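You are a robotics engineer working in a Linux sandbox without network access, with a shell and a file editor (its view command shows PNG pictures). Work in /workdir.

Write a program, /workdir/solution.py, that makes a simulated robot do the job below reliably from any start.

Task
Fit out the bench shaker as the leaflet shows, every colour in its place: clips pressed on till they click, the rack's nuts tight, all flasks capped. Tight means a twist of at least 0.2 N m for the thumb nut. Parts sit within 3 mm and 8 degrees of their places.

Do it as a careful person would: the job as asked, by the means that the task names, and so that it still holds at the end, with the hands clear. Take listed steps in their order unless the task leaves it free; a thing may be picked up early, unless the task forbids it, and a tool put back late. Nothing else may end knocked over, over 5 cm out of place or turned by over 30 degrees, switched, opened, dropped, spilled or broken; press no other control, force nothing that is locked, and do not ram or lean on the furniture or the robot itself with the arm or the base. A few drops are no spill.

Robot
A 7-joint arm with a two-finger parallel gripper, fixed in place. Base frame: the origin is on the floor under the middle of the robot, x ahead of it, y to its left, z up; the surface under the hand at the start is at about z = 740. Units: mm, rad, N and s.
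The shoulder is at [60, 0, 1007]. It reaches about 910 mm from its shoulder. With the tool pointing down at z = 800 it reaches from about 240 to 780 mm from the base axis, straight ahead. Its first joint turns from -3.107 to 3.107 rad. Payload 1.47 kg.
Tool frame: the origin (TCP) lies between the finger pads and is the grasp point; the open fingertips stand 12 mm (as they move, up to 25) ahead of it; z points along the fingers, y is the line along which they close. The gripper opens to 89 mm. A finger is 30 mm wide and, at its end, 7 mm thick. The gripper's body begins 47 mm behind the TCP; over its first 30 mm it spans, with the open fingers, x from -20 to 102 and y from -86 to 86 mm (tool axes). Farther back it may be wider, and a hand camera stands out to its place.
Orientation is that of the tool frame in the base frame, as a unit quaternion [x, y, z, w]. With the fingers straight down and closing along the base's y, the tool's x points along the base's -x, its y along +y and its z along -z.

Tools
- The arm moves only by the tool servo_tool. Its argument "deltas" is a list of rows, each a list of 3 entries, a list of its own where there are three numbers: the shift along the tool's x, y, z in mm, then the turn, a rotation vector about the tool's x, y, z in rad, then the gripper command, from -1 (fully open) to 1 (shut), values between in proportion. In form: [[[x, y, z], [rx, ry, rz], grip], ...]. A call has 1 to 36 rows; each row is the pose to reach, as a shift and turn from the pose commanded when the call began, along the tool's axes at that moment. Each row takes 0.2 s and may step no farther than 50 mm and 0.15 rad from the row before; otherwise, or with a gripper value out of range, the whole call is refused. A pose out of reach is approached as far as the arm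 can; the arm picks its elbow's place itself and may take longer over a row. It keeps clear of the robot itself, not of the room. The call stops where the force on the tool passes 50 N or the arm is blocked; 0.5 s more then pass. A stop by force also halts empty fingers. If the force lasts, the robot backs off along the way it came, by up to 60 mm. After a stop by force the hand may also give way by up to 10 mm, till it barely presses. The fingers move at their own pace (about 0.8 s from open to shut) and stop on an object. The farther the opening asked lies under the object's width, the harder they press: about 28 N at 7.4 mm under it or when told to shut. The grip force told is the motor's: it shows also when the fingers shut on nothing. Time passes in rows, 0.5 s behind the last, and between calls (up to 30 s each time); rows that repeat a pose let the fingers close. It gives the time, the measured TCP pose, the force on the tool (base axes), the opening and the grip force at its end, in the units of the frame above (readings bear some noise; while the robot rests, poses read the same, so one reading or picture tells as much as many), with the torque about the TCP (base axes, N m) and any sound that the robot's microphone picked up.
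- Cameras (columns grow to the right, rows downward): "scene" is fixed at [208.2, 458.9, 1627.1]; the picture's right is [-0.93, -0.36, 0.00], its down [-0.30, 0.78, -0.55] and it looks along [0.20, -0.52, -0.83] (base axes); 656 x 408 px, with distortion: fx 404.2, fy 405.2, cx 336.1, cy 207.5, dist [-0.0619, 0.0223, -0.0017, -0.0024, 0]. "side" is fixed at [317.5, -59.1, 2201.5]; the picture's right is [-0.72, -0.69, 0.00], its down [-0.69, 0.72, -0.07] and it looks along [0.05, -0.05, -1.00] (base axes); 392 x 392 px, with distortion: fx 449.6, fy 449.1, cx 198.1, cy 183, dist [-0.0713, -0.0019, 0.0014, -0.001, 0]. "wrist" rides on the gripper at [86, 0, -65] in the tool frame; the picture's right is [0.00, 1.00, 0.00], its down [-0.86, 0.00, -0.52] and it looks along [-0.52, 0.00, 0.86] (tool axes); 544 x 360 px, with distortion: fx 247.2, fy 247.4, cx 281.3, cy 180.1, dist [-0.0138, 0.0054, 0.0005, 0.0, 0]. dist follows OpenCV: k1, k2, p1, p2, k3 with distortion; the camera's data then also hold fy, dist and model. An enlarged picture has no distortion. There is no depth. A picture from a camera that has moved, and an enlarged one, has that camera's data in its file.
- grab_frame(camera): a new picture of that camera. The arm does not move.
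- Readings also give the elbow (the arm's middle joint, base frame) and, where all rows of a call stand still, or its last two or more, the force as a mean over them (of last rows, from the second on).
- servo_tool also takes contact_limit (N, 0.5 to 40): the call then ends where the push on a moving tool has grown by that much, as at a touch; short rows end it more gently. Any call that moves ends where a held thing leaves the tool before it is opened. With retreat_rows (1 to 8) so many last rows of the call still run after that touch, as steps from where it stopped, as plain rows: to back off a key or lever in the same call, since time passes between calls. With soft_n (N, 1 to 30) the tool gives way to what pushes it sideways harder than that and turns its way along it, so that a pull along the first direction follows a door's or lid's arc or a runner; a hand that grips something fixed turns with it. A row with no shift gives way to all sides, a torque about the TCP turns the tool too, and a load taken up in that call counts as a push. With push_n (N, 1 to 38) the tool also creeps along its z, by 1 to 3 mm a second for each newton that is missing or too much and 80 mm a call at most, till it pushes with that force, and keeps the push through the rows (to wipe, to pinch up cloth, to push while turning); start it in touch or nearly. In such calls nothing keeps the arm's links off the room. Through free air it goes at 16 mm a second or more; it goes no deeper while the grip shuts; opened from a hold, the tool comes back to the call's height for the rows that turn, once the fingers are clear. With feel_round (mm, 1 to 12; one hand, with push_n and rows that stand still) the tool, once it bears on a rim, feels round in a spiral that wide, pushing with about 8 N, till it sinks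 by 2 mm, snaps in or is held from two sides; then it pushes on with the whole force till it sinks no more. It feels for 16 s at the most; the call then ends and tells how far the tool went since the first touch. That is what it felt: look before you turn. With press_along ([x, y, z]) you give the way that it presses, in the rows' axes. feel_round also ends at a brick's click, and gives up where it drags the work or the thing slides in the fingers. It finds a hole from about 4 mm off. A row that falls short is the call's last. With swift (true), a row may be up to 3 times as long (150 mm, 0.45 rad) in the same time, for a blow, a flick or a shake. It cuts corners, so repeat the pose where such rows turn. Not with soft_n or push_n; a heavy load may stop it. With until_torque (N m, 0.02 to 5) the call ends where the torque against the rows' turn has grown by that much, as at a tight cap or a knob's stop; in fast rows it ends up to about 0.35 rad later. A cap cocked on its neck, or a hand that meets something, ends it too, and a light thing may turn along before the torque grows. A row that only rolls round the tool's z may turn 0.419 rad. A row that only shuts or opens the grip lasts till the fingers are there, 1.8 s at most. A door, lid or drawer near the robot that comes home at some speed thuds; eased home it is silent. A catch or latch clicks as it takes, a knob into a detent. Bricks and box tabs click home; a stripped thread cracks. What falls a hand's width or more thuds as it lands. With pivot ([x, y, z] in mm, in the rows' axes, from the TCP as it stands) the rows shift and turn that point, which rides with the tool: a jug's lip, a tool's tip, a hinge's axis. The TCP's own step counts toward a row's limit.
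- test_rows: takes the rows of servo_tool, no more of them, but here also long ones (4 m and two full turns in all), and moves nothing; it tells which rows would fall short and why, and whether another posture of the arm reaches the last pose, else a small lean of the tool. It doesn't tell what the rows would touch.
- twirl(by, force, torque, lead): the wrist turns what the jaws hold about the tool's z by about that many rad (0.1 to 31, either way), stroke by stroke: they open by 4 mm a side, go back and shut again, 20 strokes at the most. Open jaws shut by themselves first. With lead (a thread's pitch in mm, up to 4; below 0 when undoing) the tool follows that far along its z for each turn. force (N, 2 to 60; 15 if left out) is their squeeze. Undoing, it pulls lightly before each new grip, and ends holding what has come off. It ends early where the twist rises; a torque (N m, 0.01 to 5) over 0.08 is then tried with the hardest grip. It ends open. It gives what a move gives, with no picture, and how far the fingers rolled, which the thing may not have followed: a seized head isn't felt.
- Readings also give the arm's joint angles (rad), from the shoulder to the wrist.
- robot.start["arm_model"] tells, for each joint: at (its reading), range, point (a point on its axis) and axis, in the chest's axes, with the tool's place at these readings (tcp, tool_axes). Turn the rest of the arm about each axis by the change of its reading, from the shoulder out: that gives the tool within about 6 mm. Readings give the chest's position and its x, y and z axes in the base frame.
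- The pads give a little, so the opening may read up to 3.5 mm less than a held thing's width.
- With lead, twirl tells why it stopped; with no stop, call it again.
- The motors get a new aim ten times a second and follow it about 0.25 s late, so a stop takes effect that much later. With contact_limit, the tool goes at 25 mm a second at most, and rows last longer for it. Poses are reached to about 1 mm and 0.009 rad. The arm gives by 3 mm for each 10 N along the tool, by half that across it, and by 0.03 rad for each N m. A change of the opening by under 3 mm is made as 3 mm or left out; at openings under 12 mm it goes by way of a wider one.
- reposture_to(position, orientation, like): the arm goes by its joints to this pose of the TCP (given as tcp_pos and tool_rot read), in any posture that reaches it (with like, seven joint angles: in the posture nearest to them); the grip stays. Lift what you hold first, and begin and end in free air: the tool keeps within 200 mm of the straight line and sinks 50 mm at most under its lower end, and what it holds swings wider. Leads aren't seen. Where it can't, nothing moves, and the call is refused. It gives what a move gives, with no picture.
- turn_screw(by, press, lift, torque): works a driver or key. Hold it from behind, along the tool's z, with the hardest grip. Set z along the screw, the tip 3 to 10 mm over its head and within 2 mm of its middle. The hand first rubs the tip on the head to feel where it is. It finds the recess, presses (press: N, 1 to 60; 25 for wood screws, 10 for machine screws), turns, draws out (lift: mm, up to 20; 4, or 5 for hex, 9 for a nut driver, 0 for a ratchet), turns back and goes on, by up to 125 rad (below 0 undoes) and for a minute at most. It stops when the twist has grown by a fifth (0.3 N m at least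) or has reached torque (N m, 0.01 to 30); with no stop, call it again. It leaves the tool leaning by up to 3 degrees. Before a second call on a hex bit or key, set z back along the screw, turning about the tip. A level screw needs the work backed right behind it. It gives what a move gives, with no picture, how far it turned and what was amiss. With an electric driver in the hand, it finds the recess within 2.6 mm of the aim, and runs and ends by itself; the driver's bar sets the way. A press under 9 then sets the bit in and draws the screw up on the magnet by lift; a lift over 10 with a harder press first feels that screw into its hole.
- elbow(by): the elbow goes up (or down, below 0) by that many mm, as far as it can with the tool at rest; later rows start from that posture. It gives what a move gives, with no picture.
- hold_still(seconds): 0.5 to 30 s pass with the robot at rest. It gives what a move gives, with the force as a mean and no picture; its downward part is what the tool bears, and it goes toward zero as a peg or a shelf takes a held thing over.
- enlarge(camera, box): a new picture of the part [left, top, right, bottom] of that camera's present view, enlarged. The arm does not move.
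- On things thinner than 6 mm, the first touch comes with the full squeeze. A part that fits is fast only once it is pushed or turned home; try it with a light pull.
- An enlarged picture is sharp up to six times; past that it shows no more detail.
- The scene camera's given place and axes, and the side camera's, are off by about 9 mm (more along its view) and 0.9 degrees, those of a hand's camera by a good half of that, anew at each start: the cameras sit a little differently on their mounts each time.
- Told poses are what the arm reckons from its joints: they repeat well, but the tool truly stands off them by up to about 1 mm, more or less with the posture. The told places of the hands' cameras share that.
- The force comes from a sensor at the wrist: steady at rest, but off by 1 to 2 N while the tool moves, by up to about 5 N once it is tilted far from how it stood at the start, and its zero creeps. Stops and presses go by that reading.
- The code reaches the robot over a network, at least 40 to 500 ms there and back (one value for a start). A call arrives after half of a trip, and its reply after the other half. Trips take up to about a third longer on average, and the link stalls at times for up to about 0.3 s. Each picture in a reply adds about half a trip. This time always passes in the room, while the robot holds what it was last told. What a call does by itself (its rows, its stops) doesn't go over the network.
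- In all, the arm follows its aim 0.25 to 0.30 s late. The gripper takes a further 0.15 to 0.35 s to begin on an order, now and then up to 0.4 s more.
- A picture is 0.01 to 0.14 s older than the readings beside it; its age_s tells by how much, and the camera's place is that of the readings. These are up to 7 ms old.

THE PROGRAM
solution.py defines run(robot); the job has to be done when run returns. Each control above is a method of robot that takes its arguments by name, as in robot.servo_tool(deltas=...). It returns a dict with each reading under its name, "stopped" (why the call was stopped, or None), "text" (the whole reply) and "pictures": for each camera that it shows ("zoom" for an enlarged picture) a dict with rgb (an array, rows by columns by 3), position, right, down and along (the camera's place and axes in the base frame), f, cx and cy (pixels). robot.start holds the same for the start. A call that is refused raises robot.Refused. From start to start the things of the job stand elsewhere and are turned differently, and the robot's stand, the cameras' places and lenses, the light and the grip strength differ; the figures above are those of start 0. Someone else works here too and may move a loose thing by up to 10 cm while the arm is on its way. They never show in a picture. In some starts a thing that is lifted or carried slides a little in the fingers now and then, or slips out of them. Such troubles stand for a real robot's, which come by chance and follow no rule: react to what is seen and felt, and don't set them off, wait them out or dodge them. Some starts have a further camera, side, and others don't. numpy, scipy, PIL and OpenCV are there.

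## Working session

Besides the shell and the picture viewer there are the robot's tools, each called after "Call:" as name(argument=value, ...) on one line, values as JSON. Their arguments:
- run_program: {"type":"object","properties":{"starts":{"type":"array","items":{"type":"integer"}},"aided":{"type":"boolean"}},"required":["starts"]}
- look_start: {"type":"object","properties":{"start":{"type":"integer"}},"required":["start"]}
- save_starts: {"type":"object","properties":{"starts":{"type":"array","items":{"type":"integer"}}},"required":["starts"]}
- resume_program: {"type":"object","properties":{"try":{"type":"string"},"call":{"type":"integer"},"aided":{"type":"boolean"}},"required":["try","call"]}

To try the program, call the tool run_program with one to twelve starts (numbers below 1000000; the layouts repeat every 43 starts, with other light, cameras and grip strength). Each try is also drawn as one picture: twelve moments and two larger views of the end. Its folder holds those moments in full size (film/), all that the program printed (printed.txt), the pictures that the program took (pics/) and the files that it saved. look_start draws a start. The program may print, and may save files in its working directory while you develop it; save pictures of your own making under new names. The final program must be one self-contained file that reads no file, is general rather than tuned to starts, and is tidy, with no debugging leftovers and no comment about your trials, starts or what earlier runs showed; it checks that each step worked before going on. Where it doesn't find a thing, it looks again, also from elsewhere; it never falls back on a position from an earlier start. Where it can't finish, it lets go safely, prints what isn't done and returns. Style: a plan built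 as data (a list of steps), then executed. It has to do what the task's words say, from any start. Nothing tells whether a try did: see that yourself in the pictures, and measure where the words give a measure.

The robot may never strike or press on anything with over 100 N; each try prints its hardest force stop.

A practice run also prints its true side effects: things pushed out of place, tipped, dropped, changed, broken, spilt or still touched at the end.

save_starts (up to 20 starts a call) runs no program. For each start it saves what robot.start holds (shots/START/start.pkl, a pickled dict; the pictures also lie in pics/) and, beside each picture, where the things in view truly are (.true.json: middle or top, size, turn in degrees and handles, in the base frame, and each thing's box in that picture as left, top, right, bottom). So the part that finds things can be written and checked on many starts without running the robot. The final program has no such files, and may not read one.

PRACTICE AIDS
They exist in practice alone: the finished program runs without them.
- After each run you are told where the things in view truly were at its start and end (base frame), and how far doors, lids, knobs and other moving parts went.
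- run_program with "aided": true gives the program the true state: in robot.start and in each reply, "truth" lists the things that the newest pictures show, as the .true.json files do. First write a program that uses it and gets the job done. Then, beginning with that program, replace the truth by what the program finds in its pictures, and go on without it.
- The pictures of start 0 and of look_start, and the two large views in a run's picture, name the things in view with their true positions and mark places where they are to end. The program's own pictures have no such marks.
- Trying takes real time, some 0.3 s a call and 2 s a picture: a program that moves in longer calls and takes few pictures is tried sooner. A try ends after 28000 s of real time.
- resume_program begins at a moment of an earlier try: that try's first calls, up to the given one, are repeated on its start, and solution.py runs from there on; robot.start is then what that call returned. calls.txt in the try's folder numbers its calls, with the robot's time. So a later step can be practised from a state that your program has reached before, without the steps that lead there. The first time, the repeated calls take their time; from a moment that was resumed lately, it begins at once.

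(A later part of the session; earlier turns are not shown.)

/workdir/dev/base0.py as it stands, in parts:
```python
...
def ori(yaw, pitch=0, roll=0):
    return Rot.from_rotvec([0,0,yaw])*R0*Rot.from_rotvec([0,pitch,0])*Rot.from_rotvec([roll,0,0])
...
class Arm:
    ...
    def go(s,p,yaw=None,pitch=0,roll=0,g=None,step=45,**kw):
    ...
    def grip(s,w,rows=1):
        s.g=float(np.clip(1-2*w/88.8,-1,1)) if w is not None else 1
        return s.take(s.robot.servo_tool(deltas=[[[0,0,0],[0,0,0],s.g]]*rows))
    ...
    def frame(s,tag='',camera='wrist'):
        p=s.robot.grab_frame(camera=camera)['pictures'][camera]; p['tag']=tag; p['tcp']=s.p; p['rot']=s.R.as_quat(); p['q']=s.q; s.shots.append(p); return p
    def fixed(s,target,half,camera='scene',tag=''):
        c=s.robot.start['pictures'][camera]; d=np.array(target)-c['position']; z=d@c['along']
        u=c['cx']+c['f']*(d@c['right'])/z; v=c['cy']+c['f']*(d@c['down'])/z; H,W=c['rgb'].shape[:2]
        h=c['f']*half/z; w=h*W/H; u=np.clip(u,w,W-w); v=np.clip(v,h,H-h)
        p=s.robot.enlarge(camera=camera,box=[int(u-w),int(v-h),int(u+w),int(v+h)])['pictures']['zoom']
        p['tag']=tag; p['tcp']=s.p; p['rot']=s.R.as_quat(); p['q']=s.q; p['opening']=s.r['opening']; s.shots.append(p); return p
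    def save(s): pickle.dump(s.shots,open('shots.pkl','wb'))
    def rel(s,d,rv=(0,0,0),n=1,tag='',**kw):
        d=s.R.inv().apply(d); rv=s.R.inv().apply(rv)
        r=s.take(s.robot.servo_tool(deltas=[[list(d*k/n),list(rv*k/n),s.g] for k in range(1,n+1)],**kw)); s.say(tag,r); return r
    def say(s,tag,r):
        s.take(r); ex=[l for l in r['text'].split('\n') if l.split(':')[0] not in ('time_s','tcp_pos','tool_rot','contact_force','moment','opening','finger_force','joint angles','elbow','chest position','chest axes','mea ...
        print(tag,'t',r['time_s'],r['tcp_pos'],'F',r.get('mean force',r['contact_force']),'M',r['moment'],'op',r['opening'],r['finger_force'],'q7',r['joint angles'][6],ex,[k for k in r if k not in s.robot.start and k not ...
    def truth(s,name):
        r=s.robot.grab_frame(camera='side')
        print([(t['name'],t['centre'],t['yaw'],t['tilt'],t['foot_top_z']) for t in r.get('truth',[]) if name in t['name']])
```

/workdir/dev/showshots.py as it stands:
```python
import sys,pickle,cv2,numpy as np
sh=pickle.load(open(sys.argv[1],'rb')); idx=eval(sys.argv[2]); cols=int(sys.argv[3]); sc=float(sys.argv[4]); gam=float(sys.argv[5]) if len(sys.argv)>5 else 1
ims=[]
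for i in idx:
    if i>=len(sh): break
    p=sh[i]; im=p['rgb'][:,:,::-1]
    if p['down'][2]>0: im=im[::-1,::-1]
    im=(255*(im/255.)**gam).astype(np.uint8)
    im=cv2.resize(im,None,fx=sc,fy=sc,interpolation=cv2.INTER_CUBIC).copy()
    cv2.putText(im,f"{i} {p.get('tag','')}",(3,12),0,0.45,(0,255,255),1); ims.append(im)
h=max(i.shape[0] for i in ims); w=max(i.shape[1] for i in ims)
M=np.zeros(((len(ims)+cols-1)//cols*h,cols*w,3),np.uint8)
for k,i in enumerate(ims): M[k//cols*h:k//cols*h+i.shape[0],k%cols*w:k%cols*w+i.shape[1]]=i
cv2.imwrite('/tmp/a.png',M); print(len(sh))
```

Call:
run_program(starts=[0], aided=true)

```text
start 0: the program ran to its end; ended at 320 s after 78 calls; force stops 0; side effects: none; picture: runs/008_start0/film.png
truly, at the start (base frame, mm): shaker tube rack middle [500.0, 287.0, 760.0], turned 0.0 degrees; white culture tube middle [556.0, 215.0, 794.0], turned -90.0 degrees; orange culture tube middle [388.0, 215.0, 794.0], turned -90.0 degrees; purple culture tube middle [612.0, 215.0, 794.0], turned -90.0 degrees; pink culture tube middle [500.0, 215.0, 794.0], turned -90.0 degrees; black culture tube middle [444.0, 215.0, 794.0], turned -90.0 degrees; red taped flask middle [592.0, -499.0, 784.0], turned -90.0 degrees; red slip cap middle [384.0, 143.0, 756.0], turned -90.0 degrees; yellow taped flask middle [383.0, -342.0, 784.0], turned -90.0 degrees; yellow slip cap middle [498.0, 143.0, 756.0], turned -90.0 degrees; green taped flask middle [593.0, -343.0, 784.0], turned -90.0 degrees; green slip cap middle [488.0, -421.0, 756.0], turned -90.0 degrees; blue taped flask middle [382.0, -498.0, 784.0], turned -90.0 degrees; blue slip cap middle [441.0, 143.0, 756.0], turned -90.0 degrees; thumb nut middle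 [562.0, 143.0, 765.0], turned -90.0 degrees; thumb nut middle [618.0, 143.0, 765.0], turned -90.0 degrees
truly, at the end (base frame, mm): shaker tube rack middle [605.0, -83.0, 844.0], turned 94.0 degrees; white culture tube middle [556.0, 215.0, 794.0], turned -90.0 degrees; orange culture tube middle [388.0, 215.0, 794.0], turned -90.0 degrees; purple culture tube middle [612.0, 215.0, 794.0], turned -90.0 degrees; pink culture tube middle [500.0, 215.0, 794.0], turned -90.0 degrees; black culture tube middle [444.0, 215.0, 794.0], turned -90.0 degrees; red taped flask middle [592.0, -499.0, 784.0], turned -90.0 degrees; red slip cap middle [384.0, 143.0, 756.0], turned -90.0 degrees; yellow taped flask middle [383.0, -342.0, 784.0], turned -90.0 degrees; yellow slip cap middle [498.0, 143.0, 756.0], turned -90.0 degrees; green taped flask middle [593.0, -343.0, 784.0], turned -90.0 degrees; green slip cap middle [488.0, -421.0, 756.0], turned -90.0 degrees; blue taped flask middle [382.0, -498.0, 784.0], turned -90.0 degrees; blue slip cap middle [441.0, 143.0, 756.0], turned -90.0 degrees; thumb nut middle [612.0, -193.0, 840.0], turned -18.0 degrees; thumb nut middle [709.0, 1.0, 761.0], turned 138.0 degrees
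t', [612.0, -193.0, 840.0], -18.0, 0, [819.0, 862.0]), ('thumb nut', [618.0, 143.0, 765.0], -90.0, 0, [744.0, 787.0])]
 t 226.6 [612.1, -192.1, 938.9] F [-0.2, -0.3, 0.1] M [0.02, -0.03, -0.01] op 44.5 0.2 q7 2.023 [] []
go [618. 143. 900.] err [-0.8  0.2  0.2] [-0.0028  0.      0.0028] q [ 0.054  0.421  0.234  1.691 -0.11   1.042 -1.251] F [-0.3, -0.2, 0.0] op 39.5
go [618. 143. 840.] err [ 0.5  0.8 -0.6] [-0.     -0.      0.0028] q [ 0.061  0.504  0.222  1.752 -0.136  0.901 -1.234] F [-0.2, -0.2, 0.6] op 39.5
go [618. 143. 797.] err [-0.4 -0.3  0. ] [-0.     -0.      0.0028] q [ 0.066  0.571  0.209  1.782 -0.157  0.806 -1.22 ] F [0.0, -0.4, -0.1] op 39.5
go [618. 143. 797.] err [-0.1 -0.2  0. ] [-0.     -0.     -0.0057] q [ 0.068  0.572  0.208  1.777 -0.155  0.808 -1.213] F [-0.3, -0.2, 0.2] op 39.5
grip t 240.6 [618.1, 142.9, 797.1] F [-0.19, -0.16, 0.16] M [0.01, -0.04, -0.02] op 26.0 27.5 q7 -1.213 [] []
lift t 242.1 [617.6, 142.3, 906.7] F [-0.1, -0.1, -0.6] M [0.02, 0.02, -0.02] op 26.0 28.7 q7 -1.243 [] []
go [612.  -7. 920.] err [ 0.4 -0.3 -0.1] [ 0.006 -0.     0.   ] q [ 0.021  0.314 -0.042  1.775  0.023  1.051 -0.03 ] F [-0.2, 0.0, -0.3] op 26.0
go [612.  -7. 893.] err [-0.1  1.3  0.8] [ 0.002 -0.004  0.004] q [ 0.024  0.339 -0.04   1.82   0.019  0.977 -0.028] F [-0.8, 1.2, 4.3] op 26.0
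go [612.  -7. 893.] err [0.5 1.5 0.7] [0.    0.002 0.   ] q [ 0.026  0.346 -0.042  1.81   0.016  0.988 -0.021] F [-0.1, 3.7, 2.0] op 26.0
down t 249.6 [612.2, -5.8, 893.7] F [0.0, 2.8, 0.4] M [0.15, 0.01, 0.01] op 26.0 27.7 q7 -0.023 ["stopped in row 3: the force on the tool changed by as much as was asked; the commanded pose now lies on the row's line, as far along as the tool got"] ['stopped in row 3']
twirl t 314.7 [616.6, -3.6, 893.7] F [-0.1, 0.01, 0.56] M [0.02, -0.01, -0.02] op 38.5 0.1 q7 3.061 ['heard: thud', 'fingers rolled: 19.024', 'strokes: 7'] ['heard', 'fingers rolled', 'strokes']
[('thumb nut', [612.0, -193.0, 840.0], -18.0, 0, [819.0, 862.0]), ('thumb nut', [709.0, 1.0, 761.0], 138.0, 180, [740.0, 783.0])]
twirl t 317.9 [616.6, -3.6, 893.7] F [-0.23, -0.34, 0.13] M [0.01, -0.02, -0.01] op 0.0 22.5 q7 3.061 ['fingers rolled: 0.0', 'strokes: 0', 'stopped: the jaws are shut, and hold nothing'] ['fingers rolled', 'strokes']
[('thumb nut', [612.0, -193.0, 840.0], -18.0, 0, [819.0, 862.0]), ('thumb nut', [709.0, 1.0, 761.0], 138.0, 180, [740.0, 783.0])]
 t 319.6 [615.7, -3.6, 954.1] F [-0.3, -0.1, 0.1] M [0.02, -0.02, -0.01] op 44.5 0.0 q7 3.058 [] []
```

```bash
cd /workdir; head -42 runs/008_start0/printed.txt | cut -c1-260; python3 dev/showshots.py runs/008_start0/shots.pkl "range(0,12)" 4 0.8 0.7
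```

```text
go [472. 287. 950.] err [-0.1  0.7  0.4] [-0.    -0.002  0.002] q [ 0.101  0.14   0.534  1.944 -0.082  1.077  0.668] F [-0.3, -0.1, 0.1] op 40.5
go [472. 287. 830.] err [0.3 0.3 0.2] [0.    0.002 0.   ] q [ 0.147  0.33   0.482  2.086 -0.215  0.775  0.761] F [0.0, -0.2, 0.2] op 40.5
go [472. 287. 830.] err [ 0.1 -1.3 -0.1] [0.    0.002 0.   ] q [ 0.145  0.328  0.482  2.089 -0.213  0.773  0.757] F [0.0, -0.4, 0.1] op 40.5
go [472. 287. 830.] err [-0.4  0.3  0. ] [0.    0.002 0.   ] q [ 0.148  0.328  0.482  2.087 -0.215  0.773  0.761] F [0.2, 0.5, 0.3] op 40.5
go [472. 287. 830.] err [ 0.8  0.  -0.1] [0.    0.002 0.   ] q [ 0.147  0.332  0.48   2.084 -0.215  0.775  0.759] F [0.2, -0.3, -0.1] op 40.5
go [472. 287. 830.] err [-0.5 -0.6  0. ] [ 0.004 -0.006  0.   ] q [ 0.147  0.323  0.48   2.098 -0.216  0.761  0.763] F [0.2, 0.0, -0.2] op 40.5
go [472. 287. 830.] err [ 0.   0.7 -0.1] [0.    0.002 0.   ] q [ 0.148  0.33   0.48   2.086 -0.215  0.775  0.763] F [0.1, -0.4, -0.3] op 40.5
go [472. 287. 778.] err [-0.3  0.1  0. ] [0.    0.002 0.   ] q [ 0.188  0.44   0.428  2.105 -0.291  0.654  0.813] F [0.3, -0.5, 0.0] op 40.5
go [472. 287. 778.] err [-0.1  0.1  0.3] [0.    0.002 0.   ] q [ 0.188  0.438  0.428  2.105 -0.291  0.654  0.813] F [0.3, -0.6, 0.1] op 40.5
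grip t 18.4 [471.8, 286.7, 778.2] F [0.23, -0.38, 0.22] M [0.02, 0.11, 0.01] op 30.0 28.0 q7 0.824 [] []
lift t 20.3 [471.5, 286.4, 888.2] F [-0.3, 0.2, -1.1] M [-0.03, 0.0, 0.0] op 30.0 27.5 q7 0.71 [] []
[('shaker tube rack', [500.0, 286.0, 871.0], 0.0, 0, [854.0, 887.0])]
go [612. -72. 920.] err [-0.4 -0.6 -1.6] [ 0.0057 -0.     -0.0057] q [-0.48   0.354  0.398  1.756 -0.147  1.063 -1.599] F [0.2, 0.1, -0.4] op 30.0
go [612. -72. 876.] err [0.2 0.7 0.5] [-0.     -0.0057  0.0014] q [-0.468  0.4    0.382  1.819 -0.18   0.951 -1.581] F [0.0, -0.4, -0.7] op 30.0
go [612. -72. 876.] err [ 0.  -0.5 -0.6] [-0.0028  0.0028  0.0014] q [-0.464  0.408  0.38   1.808 -0.185  0.962 -1.578] F [0.2, 0.0, -1.1] op 30.0
[('shaker tube rack', [612.0, -45.0, 858.0], 90.0, 1, [840.0, 875.0])]
down t 28.6 [611.7, -72.6, 869.1] F [0.3, -0.3, -1.2] M [0.01, 0.04, 0.0] op 30.0 27.9 q7 -1.585 ["stopped in row 4: the force on the tool changed by as much as was asked; the commanded pose now lies on the row's line, as far along as the tool got"] ['stopped 
open t 30.2 [612.1, -72.6, 869.7] F [0.07, -0.12, -0.4] M [0.0, 0.0, 0.0] op 40.5 0.1 q7 -1.576 [] []
 t 31.4 [611.5, -72.7, 948.8] F [0.1, -0.4, -0.4] M [0.03, 0.02, -0.01] op 40.0 0.0 q7 -1.611 [] []
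[('shaker tube rack', [612.0, -48.0, 847.0], 90.0, 9, [814.0, 880.0])]
go [560.   0. 950.] err [-0.3 -0.9  0.3] [-0.0028 -0.0057  0.0057] q [-0.134  0.112  0.138  1.96  -0.021  1.066  1.58 ] F [0.0, 0.0, 0.1] op 40.5
go [562. 143. 900.] err [-0.1  0.4  0.6] [0.     0.0057 0.    ] q [-0.209  0.279  0.529  1.929 -0.166  0.983 -1.175] F [-0.2, -0.2, 0.0] op 40.5
go [562. 143. 840.] err [0.3 0.2 0. ] [ 0.      0.0028 -0.0028] q [-0.183  0.375  0.494  1.991 -0.236  0.831 -1.126] F [0.3, -0.3, 0.1] op 40.5
go [562. 143. 797.] err [0.  0.  0.1] [ 0.0028 -0.0057  0.0057] q [-0.161  0.452  0.459  2.026 -0.295  0.721 -1.094] F [-0.1, -0.4, 0.0] op 40.5
go [562. 143. 797.] err [ 0.1  0.  -0.4] [ 0.      0.0028 -0.0028] q [-0.155  0.457  0.456  2.016 -0.293  0.735 -1.087] F [0.7, 0.1, 0.5] op 40.5
grip t 50.6 [562.2, 143.0, 796.4] F [0.14, -0.28, 0.19] M [0.07, 0.01, 0.0] op 26.0 28.0 q7 -1.087 [] []
lift t 52.1 [561.7, 143.1, 906.7] F [-0.2, -0.6, -1.1] M [0.06, -0.04, 0.0] op 26.0 27.9 q7 -1.178 [] []
go [ 612. -193.  920.] err [-0.2 -0.2  0.3] [0.    0.002 0.   ] q [-0.421  0.424  0.101  1.616 -0.047  1.105 -0.305] F [-0.1, 0.0, -0.5] op 26.0
go [ 612. -193.  893.] err [0.2 0.7 0. ] [-0.002 -0.004  0.002] q [-0.417  0.449  0.098  1.662 -0.052  1.03  -0.304] F [0.3, 0.0, -0.5] op 26.0
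go [ 612. -193.  893.] err [-0.4 -0.9  0.5] [-0.002 -0.004  0.   ] q [-0.419  0.449  0.098  1.662 -0.051  1.03  -0.305] F [-0.1, 0.1, -0.7] op 26.0
down t 60.0 [612.0, -193.1, 886.4] F [0.1, 0.0, -0.6] M [0.01, 0.03, 0.0] op 26.0 28.1 q7 -0.304 ["stopped in row 4: the force on the tool changed by as much as was asked; the commanded pose now lies on the row's line, as far along as the tool got"] ['stopped 
twirl t 124.4 [612.3, -192.9, 883.3] F [0.33, -0.26, -0.13] M [0.04, 0.08, 0.0] op 38.8 0.1 q7 2.943 ['fingers rolled: 19.199', 'strokes: 7'] ['fingers rolled', 'strokes']
[('thumb nut', [612.0, -193.0, 845.0], 160.0, 0, [823.0, 866.0]), ('thumb nut', [618.0, 143.0, 765.0], -90.0, 0, [744.0, 787.0])]
twirl t 187.1 [612.1, -192.7, 879.7] F [-0.06, -0.18, -0.15] M [0.03, 0.02, 0.0] op 38.8 0.0 q7 2.944 ['fingers rolled: 15.708', 'strokes: 6'] ['fingers rolled', 'strokes']
[('thumb nut', [612.0, -193.0, 842.0], -20.0, 0, [820.0, 863.0]), ('thumb nut', [618.0, 143.0, 765.0], -90.0, 0, [744.0, 787.0])]
twirl t 224.3 [612.4, -191.8, 878.7] F [0.15, -0.26, -0.14] M [0.03, -0.01, -0.01] op 38.5 0.0 q7 1.998 ['fingers rolled: 5.393', 'strokes: 4', 'stopped: the twist at the wrist rose to the torque asked for'] ['fingers rolled', 'strokes']
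[('thumb nut', [612.0, -193.0, 840.0], -18.0, 0, [819.0, 862.0]), ('thumb nut', [618.0, 143.0, 765.0], -90.0, 0, [744.0, 787.0])]
 t 226.6 [612.1, -192.1, 938.9] F [-0.2, -0.3, 0.1] M [0.02, -0.03, -0.01] op 44.5 0.2 q7 2.023 [] []
go [618. 143. 900.] err [-0.8  0.2  0.2] [-0.0028  0.      0.0028] q [ 0.054  0.421  0.234  1.691 -0.11   1.042 -1.251] F [-0.3, -0.2, 0.0] op 39.5
go [618. 143. 840.] err [ 0.5  0.8 -0.6] [-0.     -0.      0.0028] q [ 0.061  0.504  0.222  1.752 -0.136  0.901 -1.234] F [-0.2, -0.2, 0.6] op 39.5
go [618. 143. 797.] err [-0.4 -0.3  0. ] [-0.     -0.      0.0028] q [ 0.066  0.571  0.209  1.782 -0.157  0.806 -1.22 ] F [0.0, -0.4, -0.1] op 39.5
go [618. 143. 797.] err [-0.1 -0.2  0. ] [-0.     -0.     -0.0057] q [ 0.068  0.572  0.208  1.777 -0.155  0.808 -1.213] F [-0.3, -0.2, 0.2] op 39.5
21
```

View /tmp/a.png

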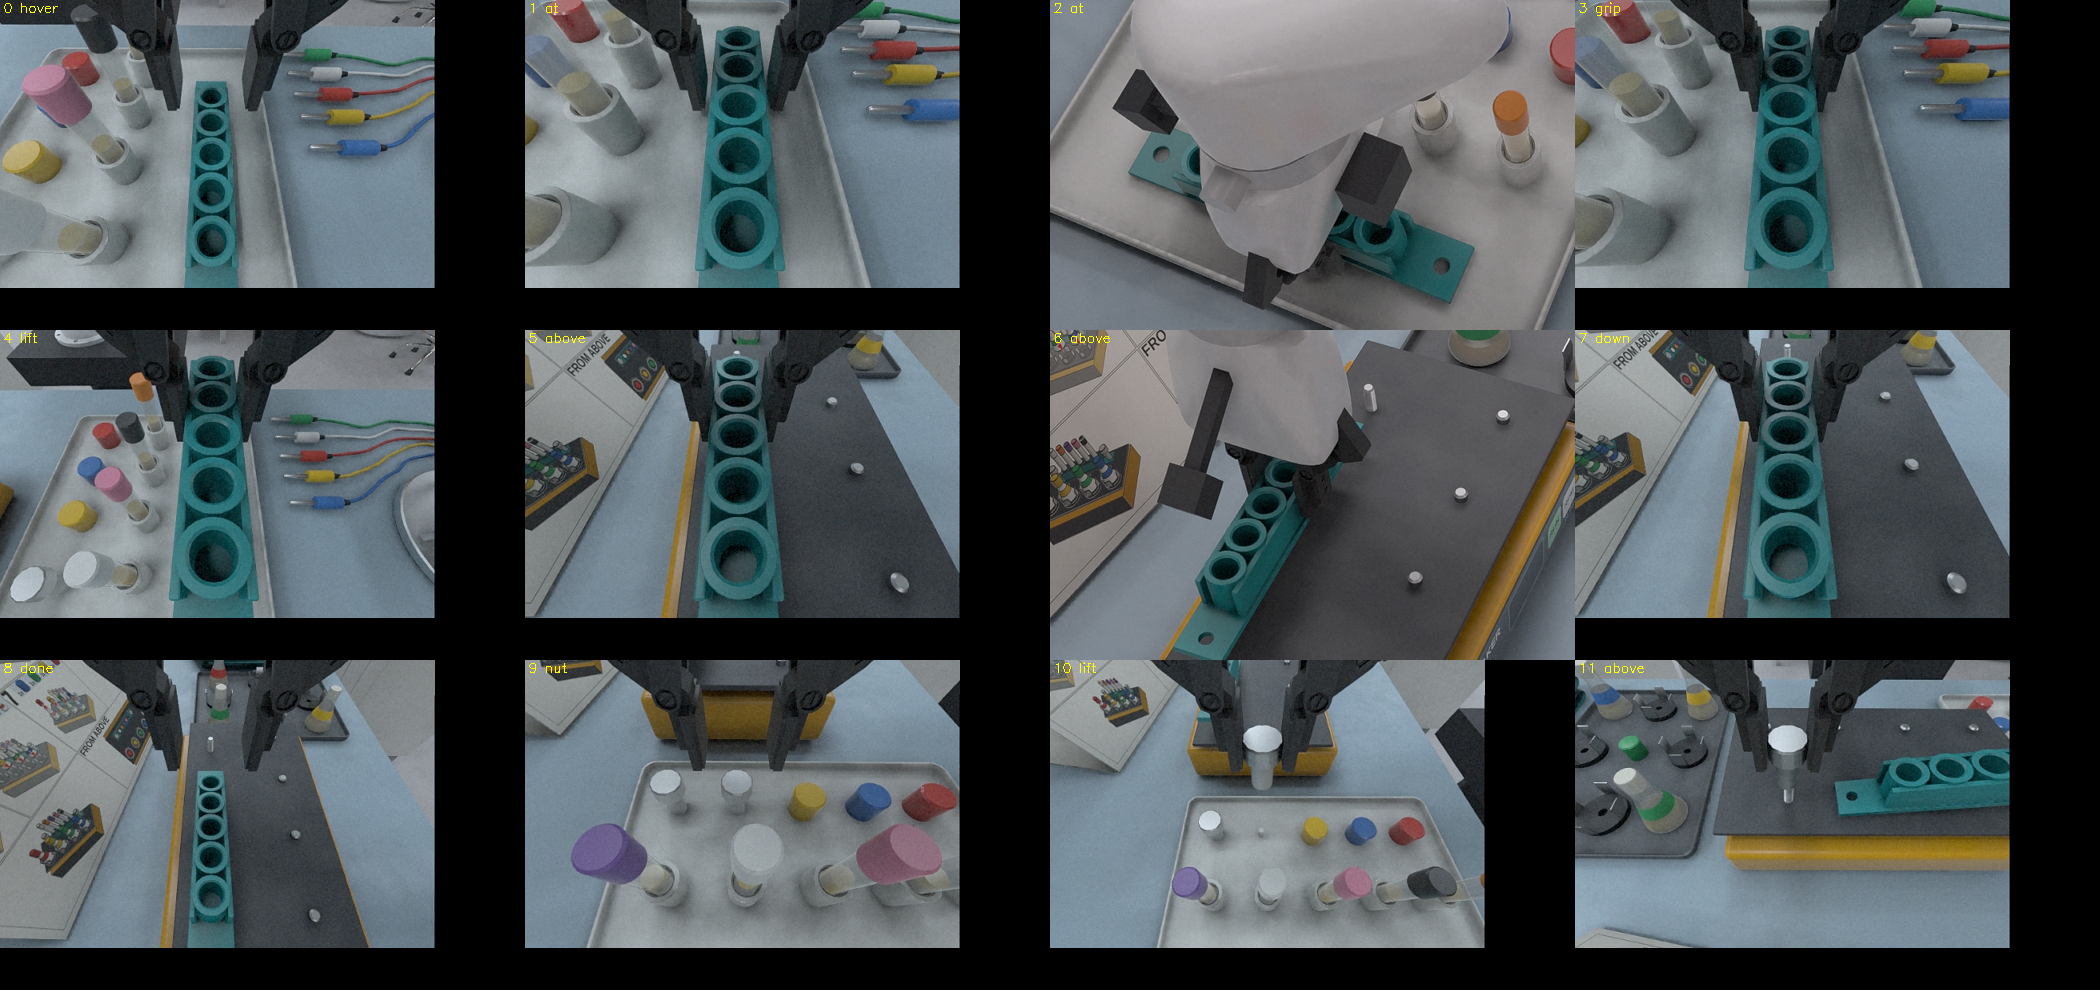

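```bash
cd /workdir; cat > dev/ex4.py <<'E'
def run(robot):
    a=Arm(robot); D=np.radians
    a.go([472,287,950],D(180),g=0.1)
    a.go([472,287,830],D(180))
    for k in range(4): a.rel([0,0,0],tag='zero')
    for k in range(6): a.rel([0.3*(-1)**(k//3),0,0],tag='small')
    for k in range(4): a.rel([0,0,-3],tag='desc')
    a.go([472,287,778],D(180),contact_limit=5)
    a.say('grip',a.grip(None))
    a.rel([0,0,110],n=4,tag='lift')
    a.go([612,-128,920],D(270)); a.go([612,-128,876],D(270)); a.frame('above'); a.truth('rack')
    a.rel([0,0,-33],n=6,contact_limit=10,tag='down'); a.frame('down')
    a.say('open',a.grip(40)); a.rel([0,0,80],n=2); a.frame('done'); a.truth('rack')
    a.go([560,0,950],D(90))
    for nut,st in (([562,143],[612,-193]),([618,143],[612,-7])):
        a.go(nut+[900],D(270),g=0.1); a.go(nut+[840],D(270))
        a.go(nut+[797],D(270),contact_limit=5)
        a.say('grip',a.grip(None)); a.rel([0,0,110],n=4,tag='lift')
        a.go(st+[920],D(180)); a.go(st+[893],D(180)); a.frame('above')
        a.rel([0,0,-20],n=5,contact_limit=10,tag='down'); a.truth('nut')
        for k in range(6):
            r=robot.twirl(by=25,force=15,torque=0.3,lead=1.25); a.say('twirl',r); a.truth('nut')
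            if 'twist' in r['text'] or r['stopped']: break
        a.fixed(st+[850],60,tag='after'); a.g=0; a.rel([0,0,60],n=2)
    # clips
    for c,yaw,pitch,y in (([487.8,-343],270,0,-217),([383,-420],270,D(15),-139),([487.2,-498.6],90,0,-61),([592.6,-421],90,D(-15),17)):
        R=ori(D(yaw),pitch); off=-R.apply([0,0,12])
        G=np.array(c+[767.])+off
        a.go(G+[0,0,150],D(yaw),pitch,g=1-2*70/88.8); a.go(G+[0,0,45],D(yaw),pitch); a.frame('clip')
        a.go(G,D(yaw),pitch,contact_limit=5); a.say('grip',a.grip(None)); a.frame('grip')
        a.rel([0,0,150],n=4,tag='lift'); a.frame('lift')
        P=np.array([518,y,767+68.])+off
        a.go(P+[0,0,80],D(yaw),pitch); a.go(P+[0,0,14],D(yaw),pitch); a.frame('above')
        a.rel([0,0,-16],n=4,contact_limit=10,tag='down')
        for k in range(4):
            r=a.rel([0,0,-3],n=2,tag='press')
            if 'heard' in r: break
        a.frame('pressed'); a.say('open',a.grip(70)); a.rel([0,0,70],n=2); a.frame('done')
    a.save()
E
cat dev/base0.py dev/ex4.py > solution.py
```

```text
(no output)
```

Call:
run_program(starts=[0], aided=true)

```text
start 0: the program ran to its end; ended at 514 s after 151 calls; force stops 0; side effects: none; picture: runs/009_start0/film.png
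truly, at the start (base frame, mm): shaker tube rack middle [500.0, 287.0, 760.0], turned 0.0 degrees; white culture tube middle [556.0, 215.0, 794.0], turned -90.0 degrees; orange culture tube middle [388.0, 215.0, 794.0], turned -90.0 degrees; purple culture tube middle [612.0, 215.0, 794.0], turned -90.0 degrees; pink culture tube middle [500.0, 215.0, 794.0], turned -90.0 degrees; black culture tube middle [444.0, 215.0, 794.0], turned -90.0 degrees; red taped flask middle [592.0, -499.0, 784.0], turned -90.0 degrees; red slip cap middle [384.0, 143.0, 756.0], turned -90.0 degrees; yellow taped flask middle [383.0, -342.0, 784.0], turned -90.0 degrees; yellow slip cap middle [498.0, 143.0, 756.0], turned -90.0 degrees; green taped flask middle [593.0, -343.0, 784.0], turned -90.0 degrees; green slip cap middle [488.0, -421.0, 756.0], turned -90.0 degrees; blue taped flask middle [382.0, -498.0, 784.0], turned -90.0 degrees; blue slip cap middle [441.0, 143.0, 756.0], turned -90.0 degrees; thumb nut middle [562.0, 143.0, 765.0], turned -90.0 degrees; thumb nut middle [618.0, 143.0, 765.0], turned -90.0 degrees
truly, at the end (base frame, mm): shaker tube rack middle [476.0, 292.0, 760.0], turned 7.0 degrees; white culture tube middle [556.0, 219.0, 794.0], turned -90.0 degrees; orange culture tube middle [388.0, 220.0, 794.0], turned -91.0 degrees; purple culture tube middle [612.0, 219.0, 794.0], turned -90.0 degrees; pink culture tube middle [500.0, 220.0, 794.0], turned -91.0 degrees; black culture tube middle [444.0, 220.0, 794.0], turned -91.0 degrees; red taped flask middle [606.0, -452.0, 784.0], turned -86.0 degrees; red slip cap middle [384.0, 146.0, 756.0], turned -90.0 degrees; yellow taped flask middle [380.0, -321.0, 784.0], turned -84.0 degrees; yellow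 slip cap middle [498.0, 146.0, 756.0], turned -90.0 degrees; green taped flask middle [611.0, -287.0, 784.0], turned 94.0 degrees; green slip cap middle [492.0, -389.0, 756.0], turned -84.0 degrees; blue taped flask middle [396.0, -477.0, 784.0], turned -84.0 degrees; blue slip cap middle [441.0, 146.0, 756.0], turned -90.0 degrees; thumb nut middle [602.0, -158.0, 840.0], turned 176.0 degrees; thumb nut middle [616.0, 27.0, 840.0], turned 176.0 degrees
7.1 q7 1.408 [] []
press t 480.9 [518.7, -61.4, 850.3] F [-7.4, 1.5, 17.4] M [0.04, 0.16, -0.02] op 59.5 27.8 q7 1.407 [] []
press t 482.1 [518.1, -61.4, 848.5] F [-10.9, 1.6, 21.2] M [0.05, 0.18, -0.01] op 59.5 28.4 q7 1.407 ['heard: snap'] ['heard']
open t 484.2 [518.0, -61.3, 848.5] F [-0.49, -0.16, 0.45] M [-0.02, -0.05, -0.03] op 70.0 0.2 q7 1.408 [] []
 t 485.3 [518.2, -61.5, 907.6] F [-0.2, 0.2, 0.2] M [-0.04, -0.01, -0.03] op 70.0 0.2 q7 1.433 [] []
go [ 592.6 -424.1  928.6] err [-7.1 19.2 -1.4] [-0.015  -0.0051 -0.0049] q [-0.691  1.152 -0.216  0.36   0.384  1.803  0.836] F [-0.9, 0.0, 1.1] op 70.5
go [ 592.6 -424.1  823.6] err [-0.8  3.  -1.1] [-0.0022 -0.0018  0.0026] q [-0.775  1.234  0.136  0.508  0.066  1.574  0.843] F [-0.5, 0.2, 0.0] op 70.0
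go [ 592.6 -424.1  778.6] err [ 0.9 -0.6 -0.2] [ 0.0006 -0.0007 -0.0058] q [-0.777  1.353  0.169  0.415  0.031  1.552  0.846] F [-0.3, 0.0, 0.2] op 70.0
grip t 494.9 [593.5, -424.8, 778.7] F [-0.28, -0.04, 0.37] M [0.0, -0.01, 0.0] op 59.5 27.7 q7 0.846 [] []
lift t 496.2 [593.5, -424.8, 778.7] F [-0.1, 0.1, 0.2] M [-0.01, -0.01, -0.01] op 59.5 28.2 q7 0.846 ['out of reach, approached as far as the arm can: row 1 (row 1: the arm is stretched; short by 38.0 mm and 0.0 rad)'] ['out of reach, approached as far as the arm can']
go [518.   13.9 926.6] err [-1.3 -0.9 -0.5] [-0.0022 -0.0018  0.0026] q [-0.525  0.019  0.445  2.154  0.298  1.011  1.323] F [-0.1, -0.2, 0.0] op 59.5
go [518.   13.9 860.6] err [ 3.6  0.7 11.2] [ 0.002  -0.0035  0.0052] q [-0.503  0.129  0.44   2.206  0.278  0.855  1.314] F [-3.9, 2.8, 21.8] op 59.5
down t 504.4 [522.7, 14.8, 862.2] F [-0.1, -0.1, 0.2] M [0.0, -0.01, -0.02] op 59.5 27.4 q7 1.319 ["stopped in row 4: the force on the tool changed by as much as was asked; the commanded pose now lies on the row's line, as far along as the tool got"] ['stopped in row 4']
press t 505.6 [523.3, 14.6, 861.9] F [-1.7, 0.1, 4.5] M [0.02, 0.07, -0.03] op 59.5 27.4 q7 1.321 [] []
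press t 506.7 [523.7, 14.5, 861.9] F [-3.5, 0.8, 10.6] M [-0.02, 0.16, -0.04] op 59.5 27.2 q7 1.325 [] []
press t 507.9 [524.2, 14.6, 861.9] F [-5.1, 1.3, 16.0] M [-0.02, 0.22, -0.06] op 59.5 27.1 q7 1.326 [] []
press t 509.1 [525.1, 14.9, 862.1] F [-5.7, 2.4, 21.5] M [-0.04, 0.33, -0.05] op 59.5 27.5 q7 1.326 [] []
open t 512.4 [525.1, 16.0, 862.2] F [-0.15, 0.02, 0.59] M [-0.01, -0.04, -0.04] op 70.0 0.0 q7 1.319 [] []
 t 513.6 [522.5, 15.6, 921.2] F [-0.7, 0.4, -0.2] M [-0.07, -0.1, -0.06] op 70.0 0.1 q7 1.33 [] []
```

```bash
cd /workdir; d=$(ls -d runs/* | tail -1); cut -c1-250 $d/printed.txt | grep -v '^go' ; python3 dev/showshots.py $d/shots.pkl "[0,2,4,6,7,8,10,11,13,14,16,18,25,26,29,30]" 4 0.8 0.7
```

```text
zero t 8.3 [472.1, 286.9, 829.9] F [0.05, -0.2, 0.13] M [0.04, 0.0, 0.0] op 40.5 0.1 q7 0.761 [] []
zero t 9.3 [472.1, 286.9, 829.8] F [0.06, -0.18, 0.13] M [0.04, 0.01, 0.0] op 40.5 0.0 q7 0.761 [] []
zero t 10.2 [472.1, 286.9, 829.8] F [0.07, -0.21, 0.12] M [0.02, 0.01, 0.0] op 40.5 0.1 q7 0.761 [] []
zero t 11.2 [472.1, 286.9, 829.8] F [0.05, -0.21, 0.11] M [0.03, 0.04, 0.0] op 40.5 0.0 q7 0.761 [] []
small t 12.1 [472.1, 286.9, 829.8] F [0.2, -0.2, 0.1] M [0.03, 0.02, 0.01] op 40.5 0.1 q7 0.761 [] []
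small t 13.1 [472.9, 287.3, 829.8] F [-0.1, -0.1, -0.1] M [0.01, -0.01, 0.01] op 40.5 0.2 q7 0.761 [] []
small t 14.1 [472.9, 287.3, 829.7] F [0.1, -0.2, 0.1] M [0.01, 0.02, 0.01] op 40.5 0.1 q7 0.761 [] []
small t 15.0 [472.9, 287.3, 829.7] F [0.1, -0.4, 0.0] M [0.05, 0.02, 0.0] op 40.5 0.1 q7 0.761 [] []
small t 15.9 [472.9, 287.3, 829.7] F [0.2, -0.2, -0.1] M [0.02, 0.02, 0.02] op 40.5 0.1 q7 0.761 [] []
small t 16.9 [472.0, 286.6, 829.6] F [0.2, -0.2, 0.1] M [0.02, 0.03, 0.0] op 40.5 0.0 q7 0.759 [] []
desc t 17.8 [472.0, 286.7, 826.4] F [-0.1, -0.2, 0.1] M [0.01, -0.01, 0.0] op 40.5 0.0 q7 0.763 [] []
desc t 18.8 [472.2, 286.8, 823.3] F [0.3, -0.4, 0.1] M [0.06, 0.04, 0.0] op 40.5 0.1 q7 0.766 [] []
desc t 19.7 [472.1, 286.8, 820.6] F [0.0, -0.2, 0.2] M [0.02, 0.01, 0.01] op 40.5 0.1 q7 0.77 [] []
desc t 20.7 [472.2, 286.8, 817.5] F [0.3, -0.2, 0.0] M [0.03, 0.05, 0.01] op 40.5 0.0 q7 0.771 [] []
STOP stopped in row 1: the force on the tool changed by as much as was asked; the commanded pose now lies on the row's line, as far along as the tool got
grip t 24.1 [472.4, 286.7, 801.3] F [0.01, 0.06, 1.19] M [0.02, 0.03, 0.0] op 0.0 20.1 q7 0.799 [] []
lift t 25.7 [472.0, 286.1, 910.7] F [-0.6, -0.2, -0.4] M [0.01, -0.08, 0.01] op 0.0 20.0 q7 0.693 [] []
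[('shaker tube rack', [476.0, 288.0, 760.0], 7.0, 0, [744.0, 777.0])]
down t 33.3 [611.9, -128.8, 844.0] F [0.1, -0.2, 0.1] M [0.04, 0.02, 0.0] op 0.0 20.0 q7 -1.677 [] []
open t 35.9 [612.1, -128.4, 843.1] F [0.1, -0.19, 0.0] M [0.01, 0.01, 0.01] op 40.0 0.1 q7 -1.677 [] []
 t 37.0 [611.1, -128.4, 923.0] F [0.3, -0.1, -0.4] M [0.01, 0.05, -0.01] op 40.0 0.1 q7 -1.705 [] []
[('shaker tube rack', [476.0, 288.0, 760.0], 7.0, 0, [744.0, 777.0])]
grip t 54.9 [561.3, 143.3, 796.7] F [0.14, -0.21, 0.02] M [0.02, 0.04, 0.0] op 26.0 28.0 q7 -1.122 [] []
lift t 56.5 [561.8, 142.9, 906.9] F [-0.7, -0.1, -0.5] M [0.0, -0.11, 0.01] op 26.0 28.2 q7 -1.203 [] []
down t 62.8 [611.9, -192.7, 879.1] F [0.0, -0.2, 0.2] M [0.06, 0.02, 0.01] op 26.0 28.0 q7 -0.326 ["stopped in row 5: the force on the tool changed by as much as was asked; the commanded pose now lies on the row's line, as far along as the tool got"]
[('thumb nut', [612.0, -193.0, 848.0], -180.0, 0, [826.0, 869.0]), ('thumb nut', [618.0, 143.0, 765.0], -90.0, 0, [744.0, 787.0])]
twirl t 129.2 [612.2, -192.7, 874.9] F [0.1, -0.32, -0.11] M [0.04, 0.02, -0.01] op 38.5 0.1 q7 2.932 ['fingers rolled: 19.199', 'strokes: 7'] ['fingers rolled', 'strokes']
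[('thumb nut', [612.0, -193.0, 844.0], 160.0, 0, [823.0, 866.0]), ('thumb nut', [618.0, 143.0, 765.0], -90.0, 0, [744.0, 787.0])]
twirl t 192.6 [612.4, -192.9, 871.6] F [-0.1, 0.07, 0.08] M [-0.03, 0.01, -0.01] op 38.5 0.1 q7 2.93 ['fingers rolled: 15.708', 'strokes: 6'] ['fingers rolled', 'strokes']
[('thumb nut', [612.0, -193.0, 841.0], -20.0, 0, [820.0, 863.0]), ('thumb nut', [618.0, 143.0, 765.0], -90.0, 0, [744.0, 787.0])]
twirl t 218.6 [612.2, -192.5, 871.2] F [-0.14, -0.15, 0.07] M [0.03, -0.03, -0.01] op 38.5 0.0 q7 1.794 ['fingers rolled: 2.304', 'strokes: 3', 'stopped: the twist at the wrist rose to the torque asked for'] ['fingers rolled', 'strokes']
[('thumb nut', [612.0, -193.0, 840.0], -179.0, 0, [819.0, 862.0]), ('thumb nut', [618.0, 143.0, 765.0], -90.0, 0, [744.0, 787.0])]
 t 221.0 [612.2, -192.8, 931.2] F [0.1, 0.1, 0.2] M [-0.02, 0.02, -0.01] op 44.5 0.1 q7 1.82 [] []
grip t 233.3 [617.4, 143.5, 797.0] F [0.09, -0.19, 0.21] M [0.01, 0.03, 0.0] op 26.0 27.5 q7 -1.206 [] []
lift t 235.0 [617.3, 143.1, 907.3] F [-0.3, -0.1, -0.3] M [0.01, -0.02, -0.02] op 26.0 27.7 q7 -1.239 [] []
down t 241.5 [611.6, -6.4, 879.7] F [-0.5, -0.4, 0.7] M [0.08, -0.05, 0.0] op 26.0 28.2 q7 -0.023 ["stopped in row 5: the force on the tool changed by as much as was asked; the commanded pose now lies on the row's line, as far along as the tool got"]
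[('thumb nut', [612.0, -193.0, 840.0], -179.0, 0, [819.0, 862.0]), ('thumb nut', [612.0, -7.0, 848.0], -180.0, 0, [826.0, 869.0])]
twirl t 305.9 [611.5, -6.8, 876.1] F [-0.29, -0.18, 0.28] M [0.03, 0.0, -0.01] op 38.8 0.0 q7 3.047 ['fingers rolled: 19.024', 'strokes: 7'] ['fingers rolled', 'strokes']
[('thumb nut', [612.0, -193.0, 840.0], -179.0, 0, [819.0, 862.0]), ('thumb nut', [612.0, -7.0, 844.0], 175.0, 0, [823.0, 866.0])]
twirl t 368.3 [611.9, -6.5, 873.3] F [-0.19, -0.13, -0.02] M [0.0, -0.02, -0.01] op 38.5 0.0 q7 2.738 ['fingers rolled: 15.359', 'strokes: 6'] ['fingers rolled', 'strokes']
[('thumb nut', [612.0, -193.0, 840.0], -179.0, 0, [819.0, 862.0]), ('thumb nut', [612.0, -7.0, 841.0], 15.0, 0, [820.0, 863.0])]
twirl t 402.8 [612.1, -6.6, 872.8] F [-0.32, 0.04, 0.33] M [-0.02, -0.01, -0.01] op 38.5 0.0 q7 0.164 ['fingers rolled: 3.176', 'strokes: 4', 'stopped: the twist at the wrist rose to the torque asked for'] ['fingers rolled', 'strokes']
[('thumb nut', [612.0, -193.0, 840.0], -179.0, 0, [819.0, 862.0]), ('thumb nut', [612.0, -7.0, 840.0], -179.0, 0, [819.0, 862.0])]
 t 404.7 [612.1, -6.6, 933.2] F [0.0, -0.2, 0.3] M [0.02, 0.01, -0.01] op 44.5 0.2 q7 0.168 [] []
grip t 414.4 [487.3, -343.4, 778.6] F [-0.31, 0.03, 0.23] M [-0.01, -0.05, -0.01] op 59.5 27.4 q7 -2.295 [] []
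lift t 416.3 [488.1, -343.6, 929.3] F [-0.2, -0.1, 0.0] M [0.0, -0.02, -0.02] op 59.5 27.5 q7 -2.272 [] []
 -2.009e+00] F [0.0, -0.3, 0.0] op 59.5
down t 421.2 [518.7, -217.6, 850.1] F [-1.0, -0.7, 1.6] M [0.07, -0.08, 0.0] op 59.5 28.0 q7 -2.011 ["stopped in row 4: the force on the tool changed by as much as was asked; the commanded pose now lies on the row's line, as far along as the tool got
press t 422.3 [518.8, -217.6, 850.0] F [-1.9, -0.9, 5.4] M [0.07, -0.05, -0.01] op 59.5 28.1 q7 -2.011 [] []
press t 423.5 [518.9, -217.7, 849.9] F [-4.4, 0.2, 10.9] M [0.1, 0.02, 0.0] op 59.5 27.4 q7 -2.011 [] []
press t 424.6 [519.0, -217.8, 849.8] F [-7.1, 1.8, 16.5] M [0.11, 0.16, 0.0] op 59.5 28.3 q7 -2.011 [] []
press t 425.8 [518.1, -217.6, 848.4] F [-10.3, 3.3, 20.8] M [0.07, 0.25, -0.02] op 59.5 27.6 q7 -2.009 ['heard: snap'] ['heard']
open t 428.3 [518.0, -217.6, 848.4] F [-0.17, -0.2, 0.32] M [0.0, 0.01, -0.01] op 70.0 0.0 q7 -2.009 [] []
 t 429.5 [518.2, -217.0, 907.2] F [-0.2, 0.3, -0.2] M [-0.05, -0.02, -0.01] op 70.0 0.1 q7 -2.007 [] []
grip t 439.8 [383.0, -424.0, 779.4] F [-0.3, 0.1, 1.93] M [0.1, -0.01, -0.02] op 59.5 28.2 q7 -2.71 [] []
lift t 441.6 [382.4, -423.4, 928.2] F [-0.4, -0.1, -0.3] M [0.01, -0.04, -0.04] op 59.5 27.6 q7 -2.637 [] []
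down t 447.2 [518.6, -142.3, 850.6] F [-0.7, 0.0, 1.0] M [-0.04, 0.01, -0.02] op 59.5 28.2 q7 -2.142 ["stopped in row 4: the force on the tool changed by as much as was asked; the commanded pose now lies on the row's line, as far along as the tool go
press t 448.4 [518.6, -142.1, 850.6] F [-1.7, -0.6, 5.9] M [-0.01, 0.07, -0.01] op 59.5 27.9 q7 -2.142 [] []
press t 449.5 [518.7, -142.2, 850.5] F [-4.4, 0.3, 11.6] M [0.02, 0.12, -0.01] op 59.5 28.3 q7 -2.142 [] []
press t 450.7 [518.8, -142.4, 850.4] F [-7.2, 1.5, 17.8] M [0.04, 0.22, 0.0] op 59.5 27.9 q7 -2.143 [] []
press t 451.8 [518.9, -142.4, 850.4] F [-10.1, 2.5, 23.6] M [0.1, 0.27, 0.01] op 59.5 27.7 q7 -2.143 [] []
open t 454.6 [518.6, -142.3, 850.6] F [-0.19, -0.19, 0.45] M [0.02, -0.01, -0.02] op 70.5 0.1 q7 -2.142 [] []
 t 455.8 [518.0, -142.0, 908.4] F [-0.2, -0.2, 0.6] M [0.0, -0.02, -0.02] op 70.5 0.0 q7 -2.103 [] []
grip t 469.0 [487.2, -499.2, 779.2] F [-0.25, 0.01, 0.18] M [-0.05, -0.01, -0.01] op 59.5 27.8 q7 0.524 [] []
lift t 471.0 [487.3, -499.1, 929.5] F [-0.2, -0.2, 0.2] M [0.02, -0.03, -0.01] op 59.5 28.0 q7 0.571 [] []
down t 477.5 [518.5, -61.4, 850.6] F [-1.1, 0.2, 1.4] M [-0.03, -0.02, -0.02] op 59.5 27.6 q7 1.41 ["stopped in row 4: the force on the tool changed by as much as was asked; the commanded pose now lies on the row's line, as far along as the tool got"
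press t 478.6 [518.6, -61.4, 850.5] F [-3.3, 0.4, 6.4] M [0.01, 0.02, -0.02] op 59.5 28.1 q7 1.408 [] []
press t 479.8 [518.8, -61.4, 850.4] F [-6.4, 0.8, 12.6] M [0.03, 0.1, -0.01] op 59.5 27.1 q7 1.408 [] []
press t 480.9 [518.7, -61.4, 850.3] F [-7.4, 1.5, 17.4] M [0.04, 0.16, -0.02] op 59.5 27.8 q7 1.407 [] []
press t 482.1 [518.1, -61.4, 848.5] F [-10.9, 1.6, 21.2] M [0.05, 0.18, -0.01] op 59.5 28.4 q7 1.407 ['heard: snap'] ['heard']
open t 484.2 [518.0, -61.3, 848.5] F [-0.49, -0.16, 0.45] M [-0.02, -0.05, -0.03] op 70.0 0.2 q7 1.408 [] []
 t 485.3 [518.2, -61.5, 907.6] F [-0.2, 0.2, 0.2] M [-0.04, -0.01, -0.03] op 70.0 0.2 q7 1.433 [] []
grip t 494.9 [593.5, -424.8, 778.7] F [-0.28, -0.04, 0.37] M [0.0, -0.01, 0.0] op 59.5 27.7 q7 0.846 [] []
lift t 496.2 [593.5, -424.8, 778.7] F [-0.1, 0.1, 0.2] M [-0.01, -0.01, -0.01] op 59.5 28.2 q7 0.846 ['out of reach, approached as far as the arm can: row 1 (row 1: the arm is stretched; short by 38.0 mm and 0.0 rad)'] ['out of reach, approached as f
down t 504.4 [522.7, 14.8, 862.2] F [-0.1, -0.1, 0.2] M [0.0, -0.01, -0.02] op 59.5 27.4 q7 1.319 ["stopped in row 4: the force on the tool changed by as much as was asked; the commanded pose now lies on the row's line, as far along as the tool got"]
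press t 505.6 [523.3, 14.6, 861.9] F [-1.7, 0.1, 4.5] M [0.02, 0.07, -0.03] op 59.5 27.4 q7 1.321 [] []
press t 506.7 [523.7, 14.5, 861.9] F [-3.5, 0.8, 10.6] M [-0.02, 0.16, -0.04] op 59.5 27.2 q7 1.325 [] []
press t 507.9 [524.2, 14.6, 861.9] F [-5.1, 1.3, 16.0] M [-0.02, 0.22, -0.06] op 59.5 27.1 q7 1.326 [] []
press t 509.1 [525.1, 14.9, 862.1] F [-5.7, 2.4, 21.5] M [-0.04, 0.33, -0.05] op 59.5 27.5 q7 1.326 [] []
open t 512.4 [525.1, 16.0, 862.2] F [-0.15, 0.02, 0.59] M [-0.01, -0.04, -0.04] op 70.0 0.0 q7 1.319 [] []
 t 513.6 [522.5, 15.6, 921.2] F [-0.7, 0.4, -0.2] M [-0.07, -0.1, -0.06] op 70.0 0.1 q7 1.33 [] []
31
```

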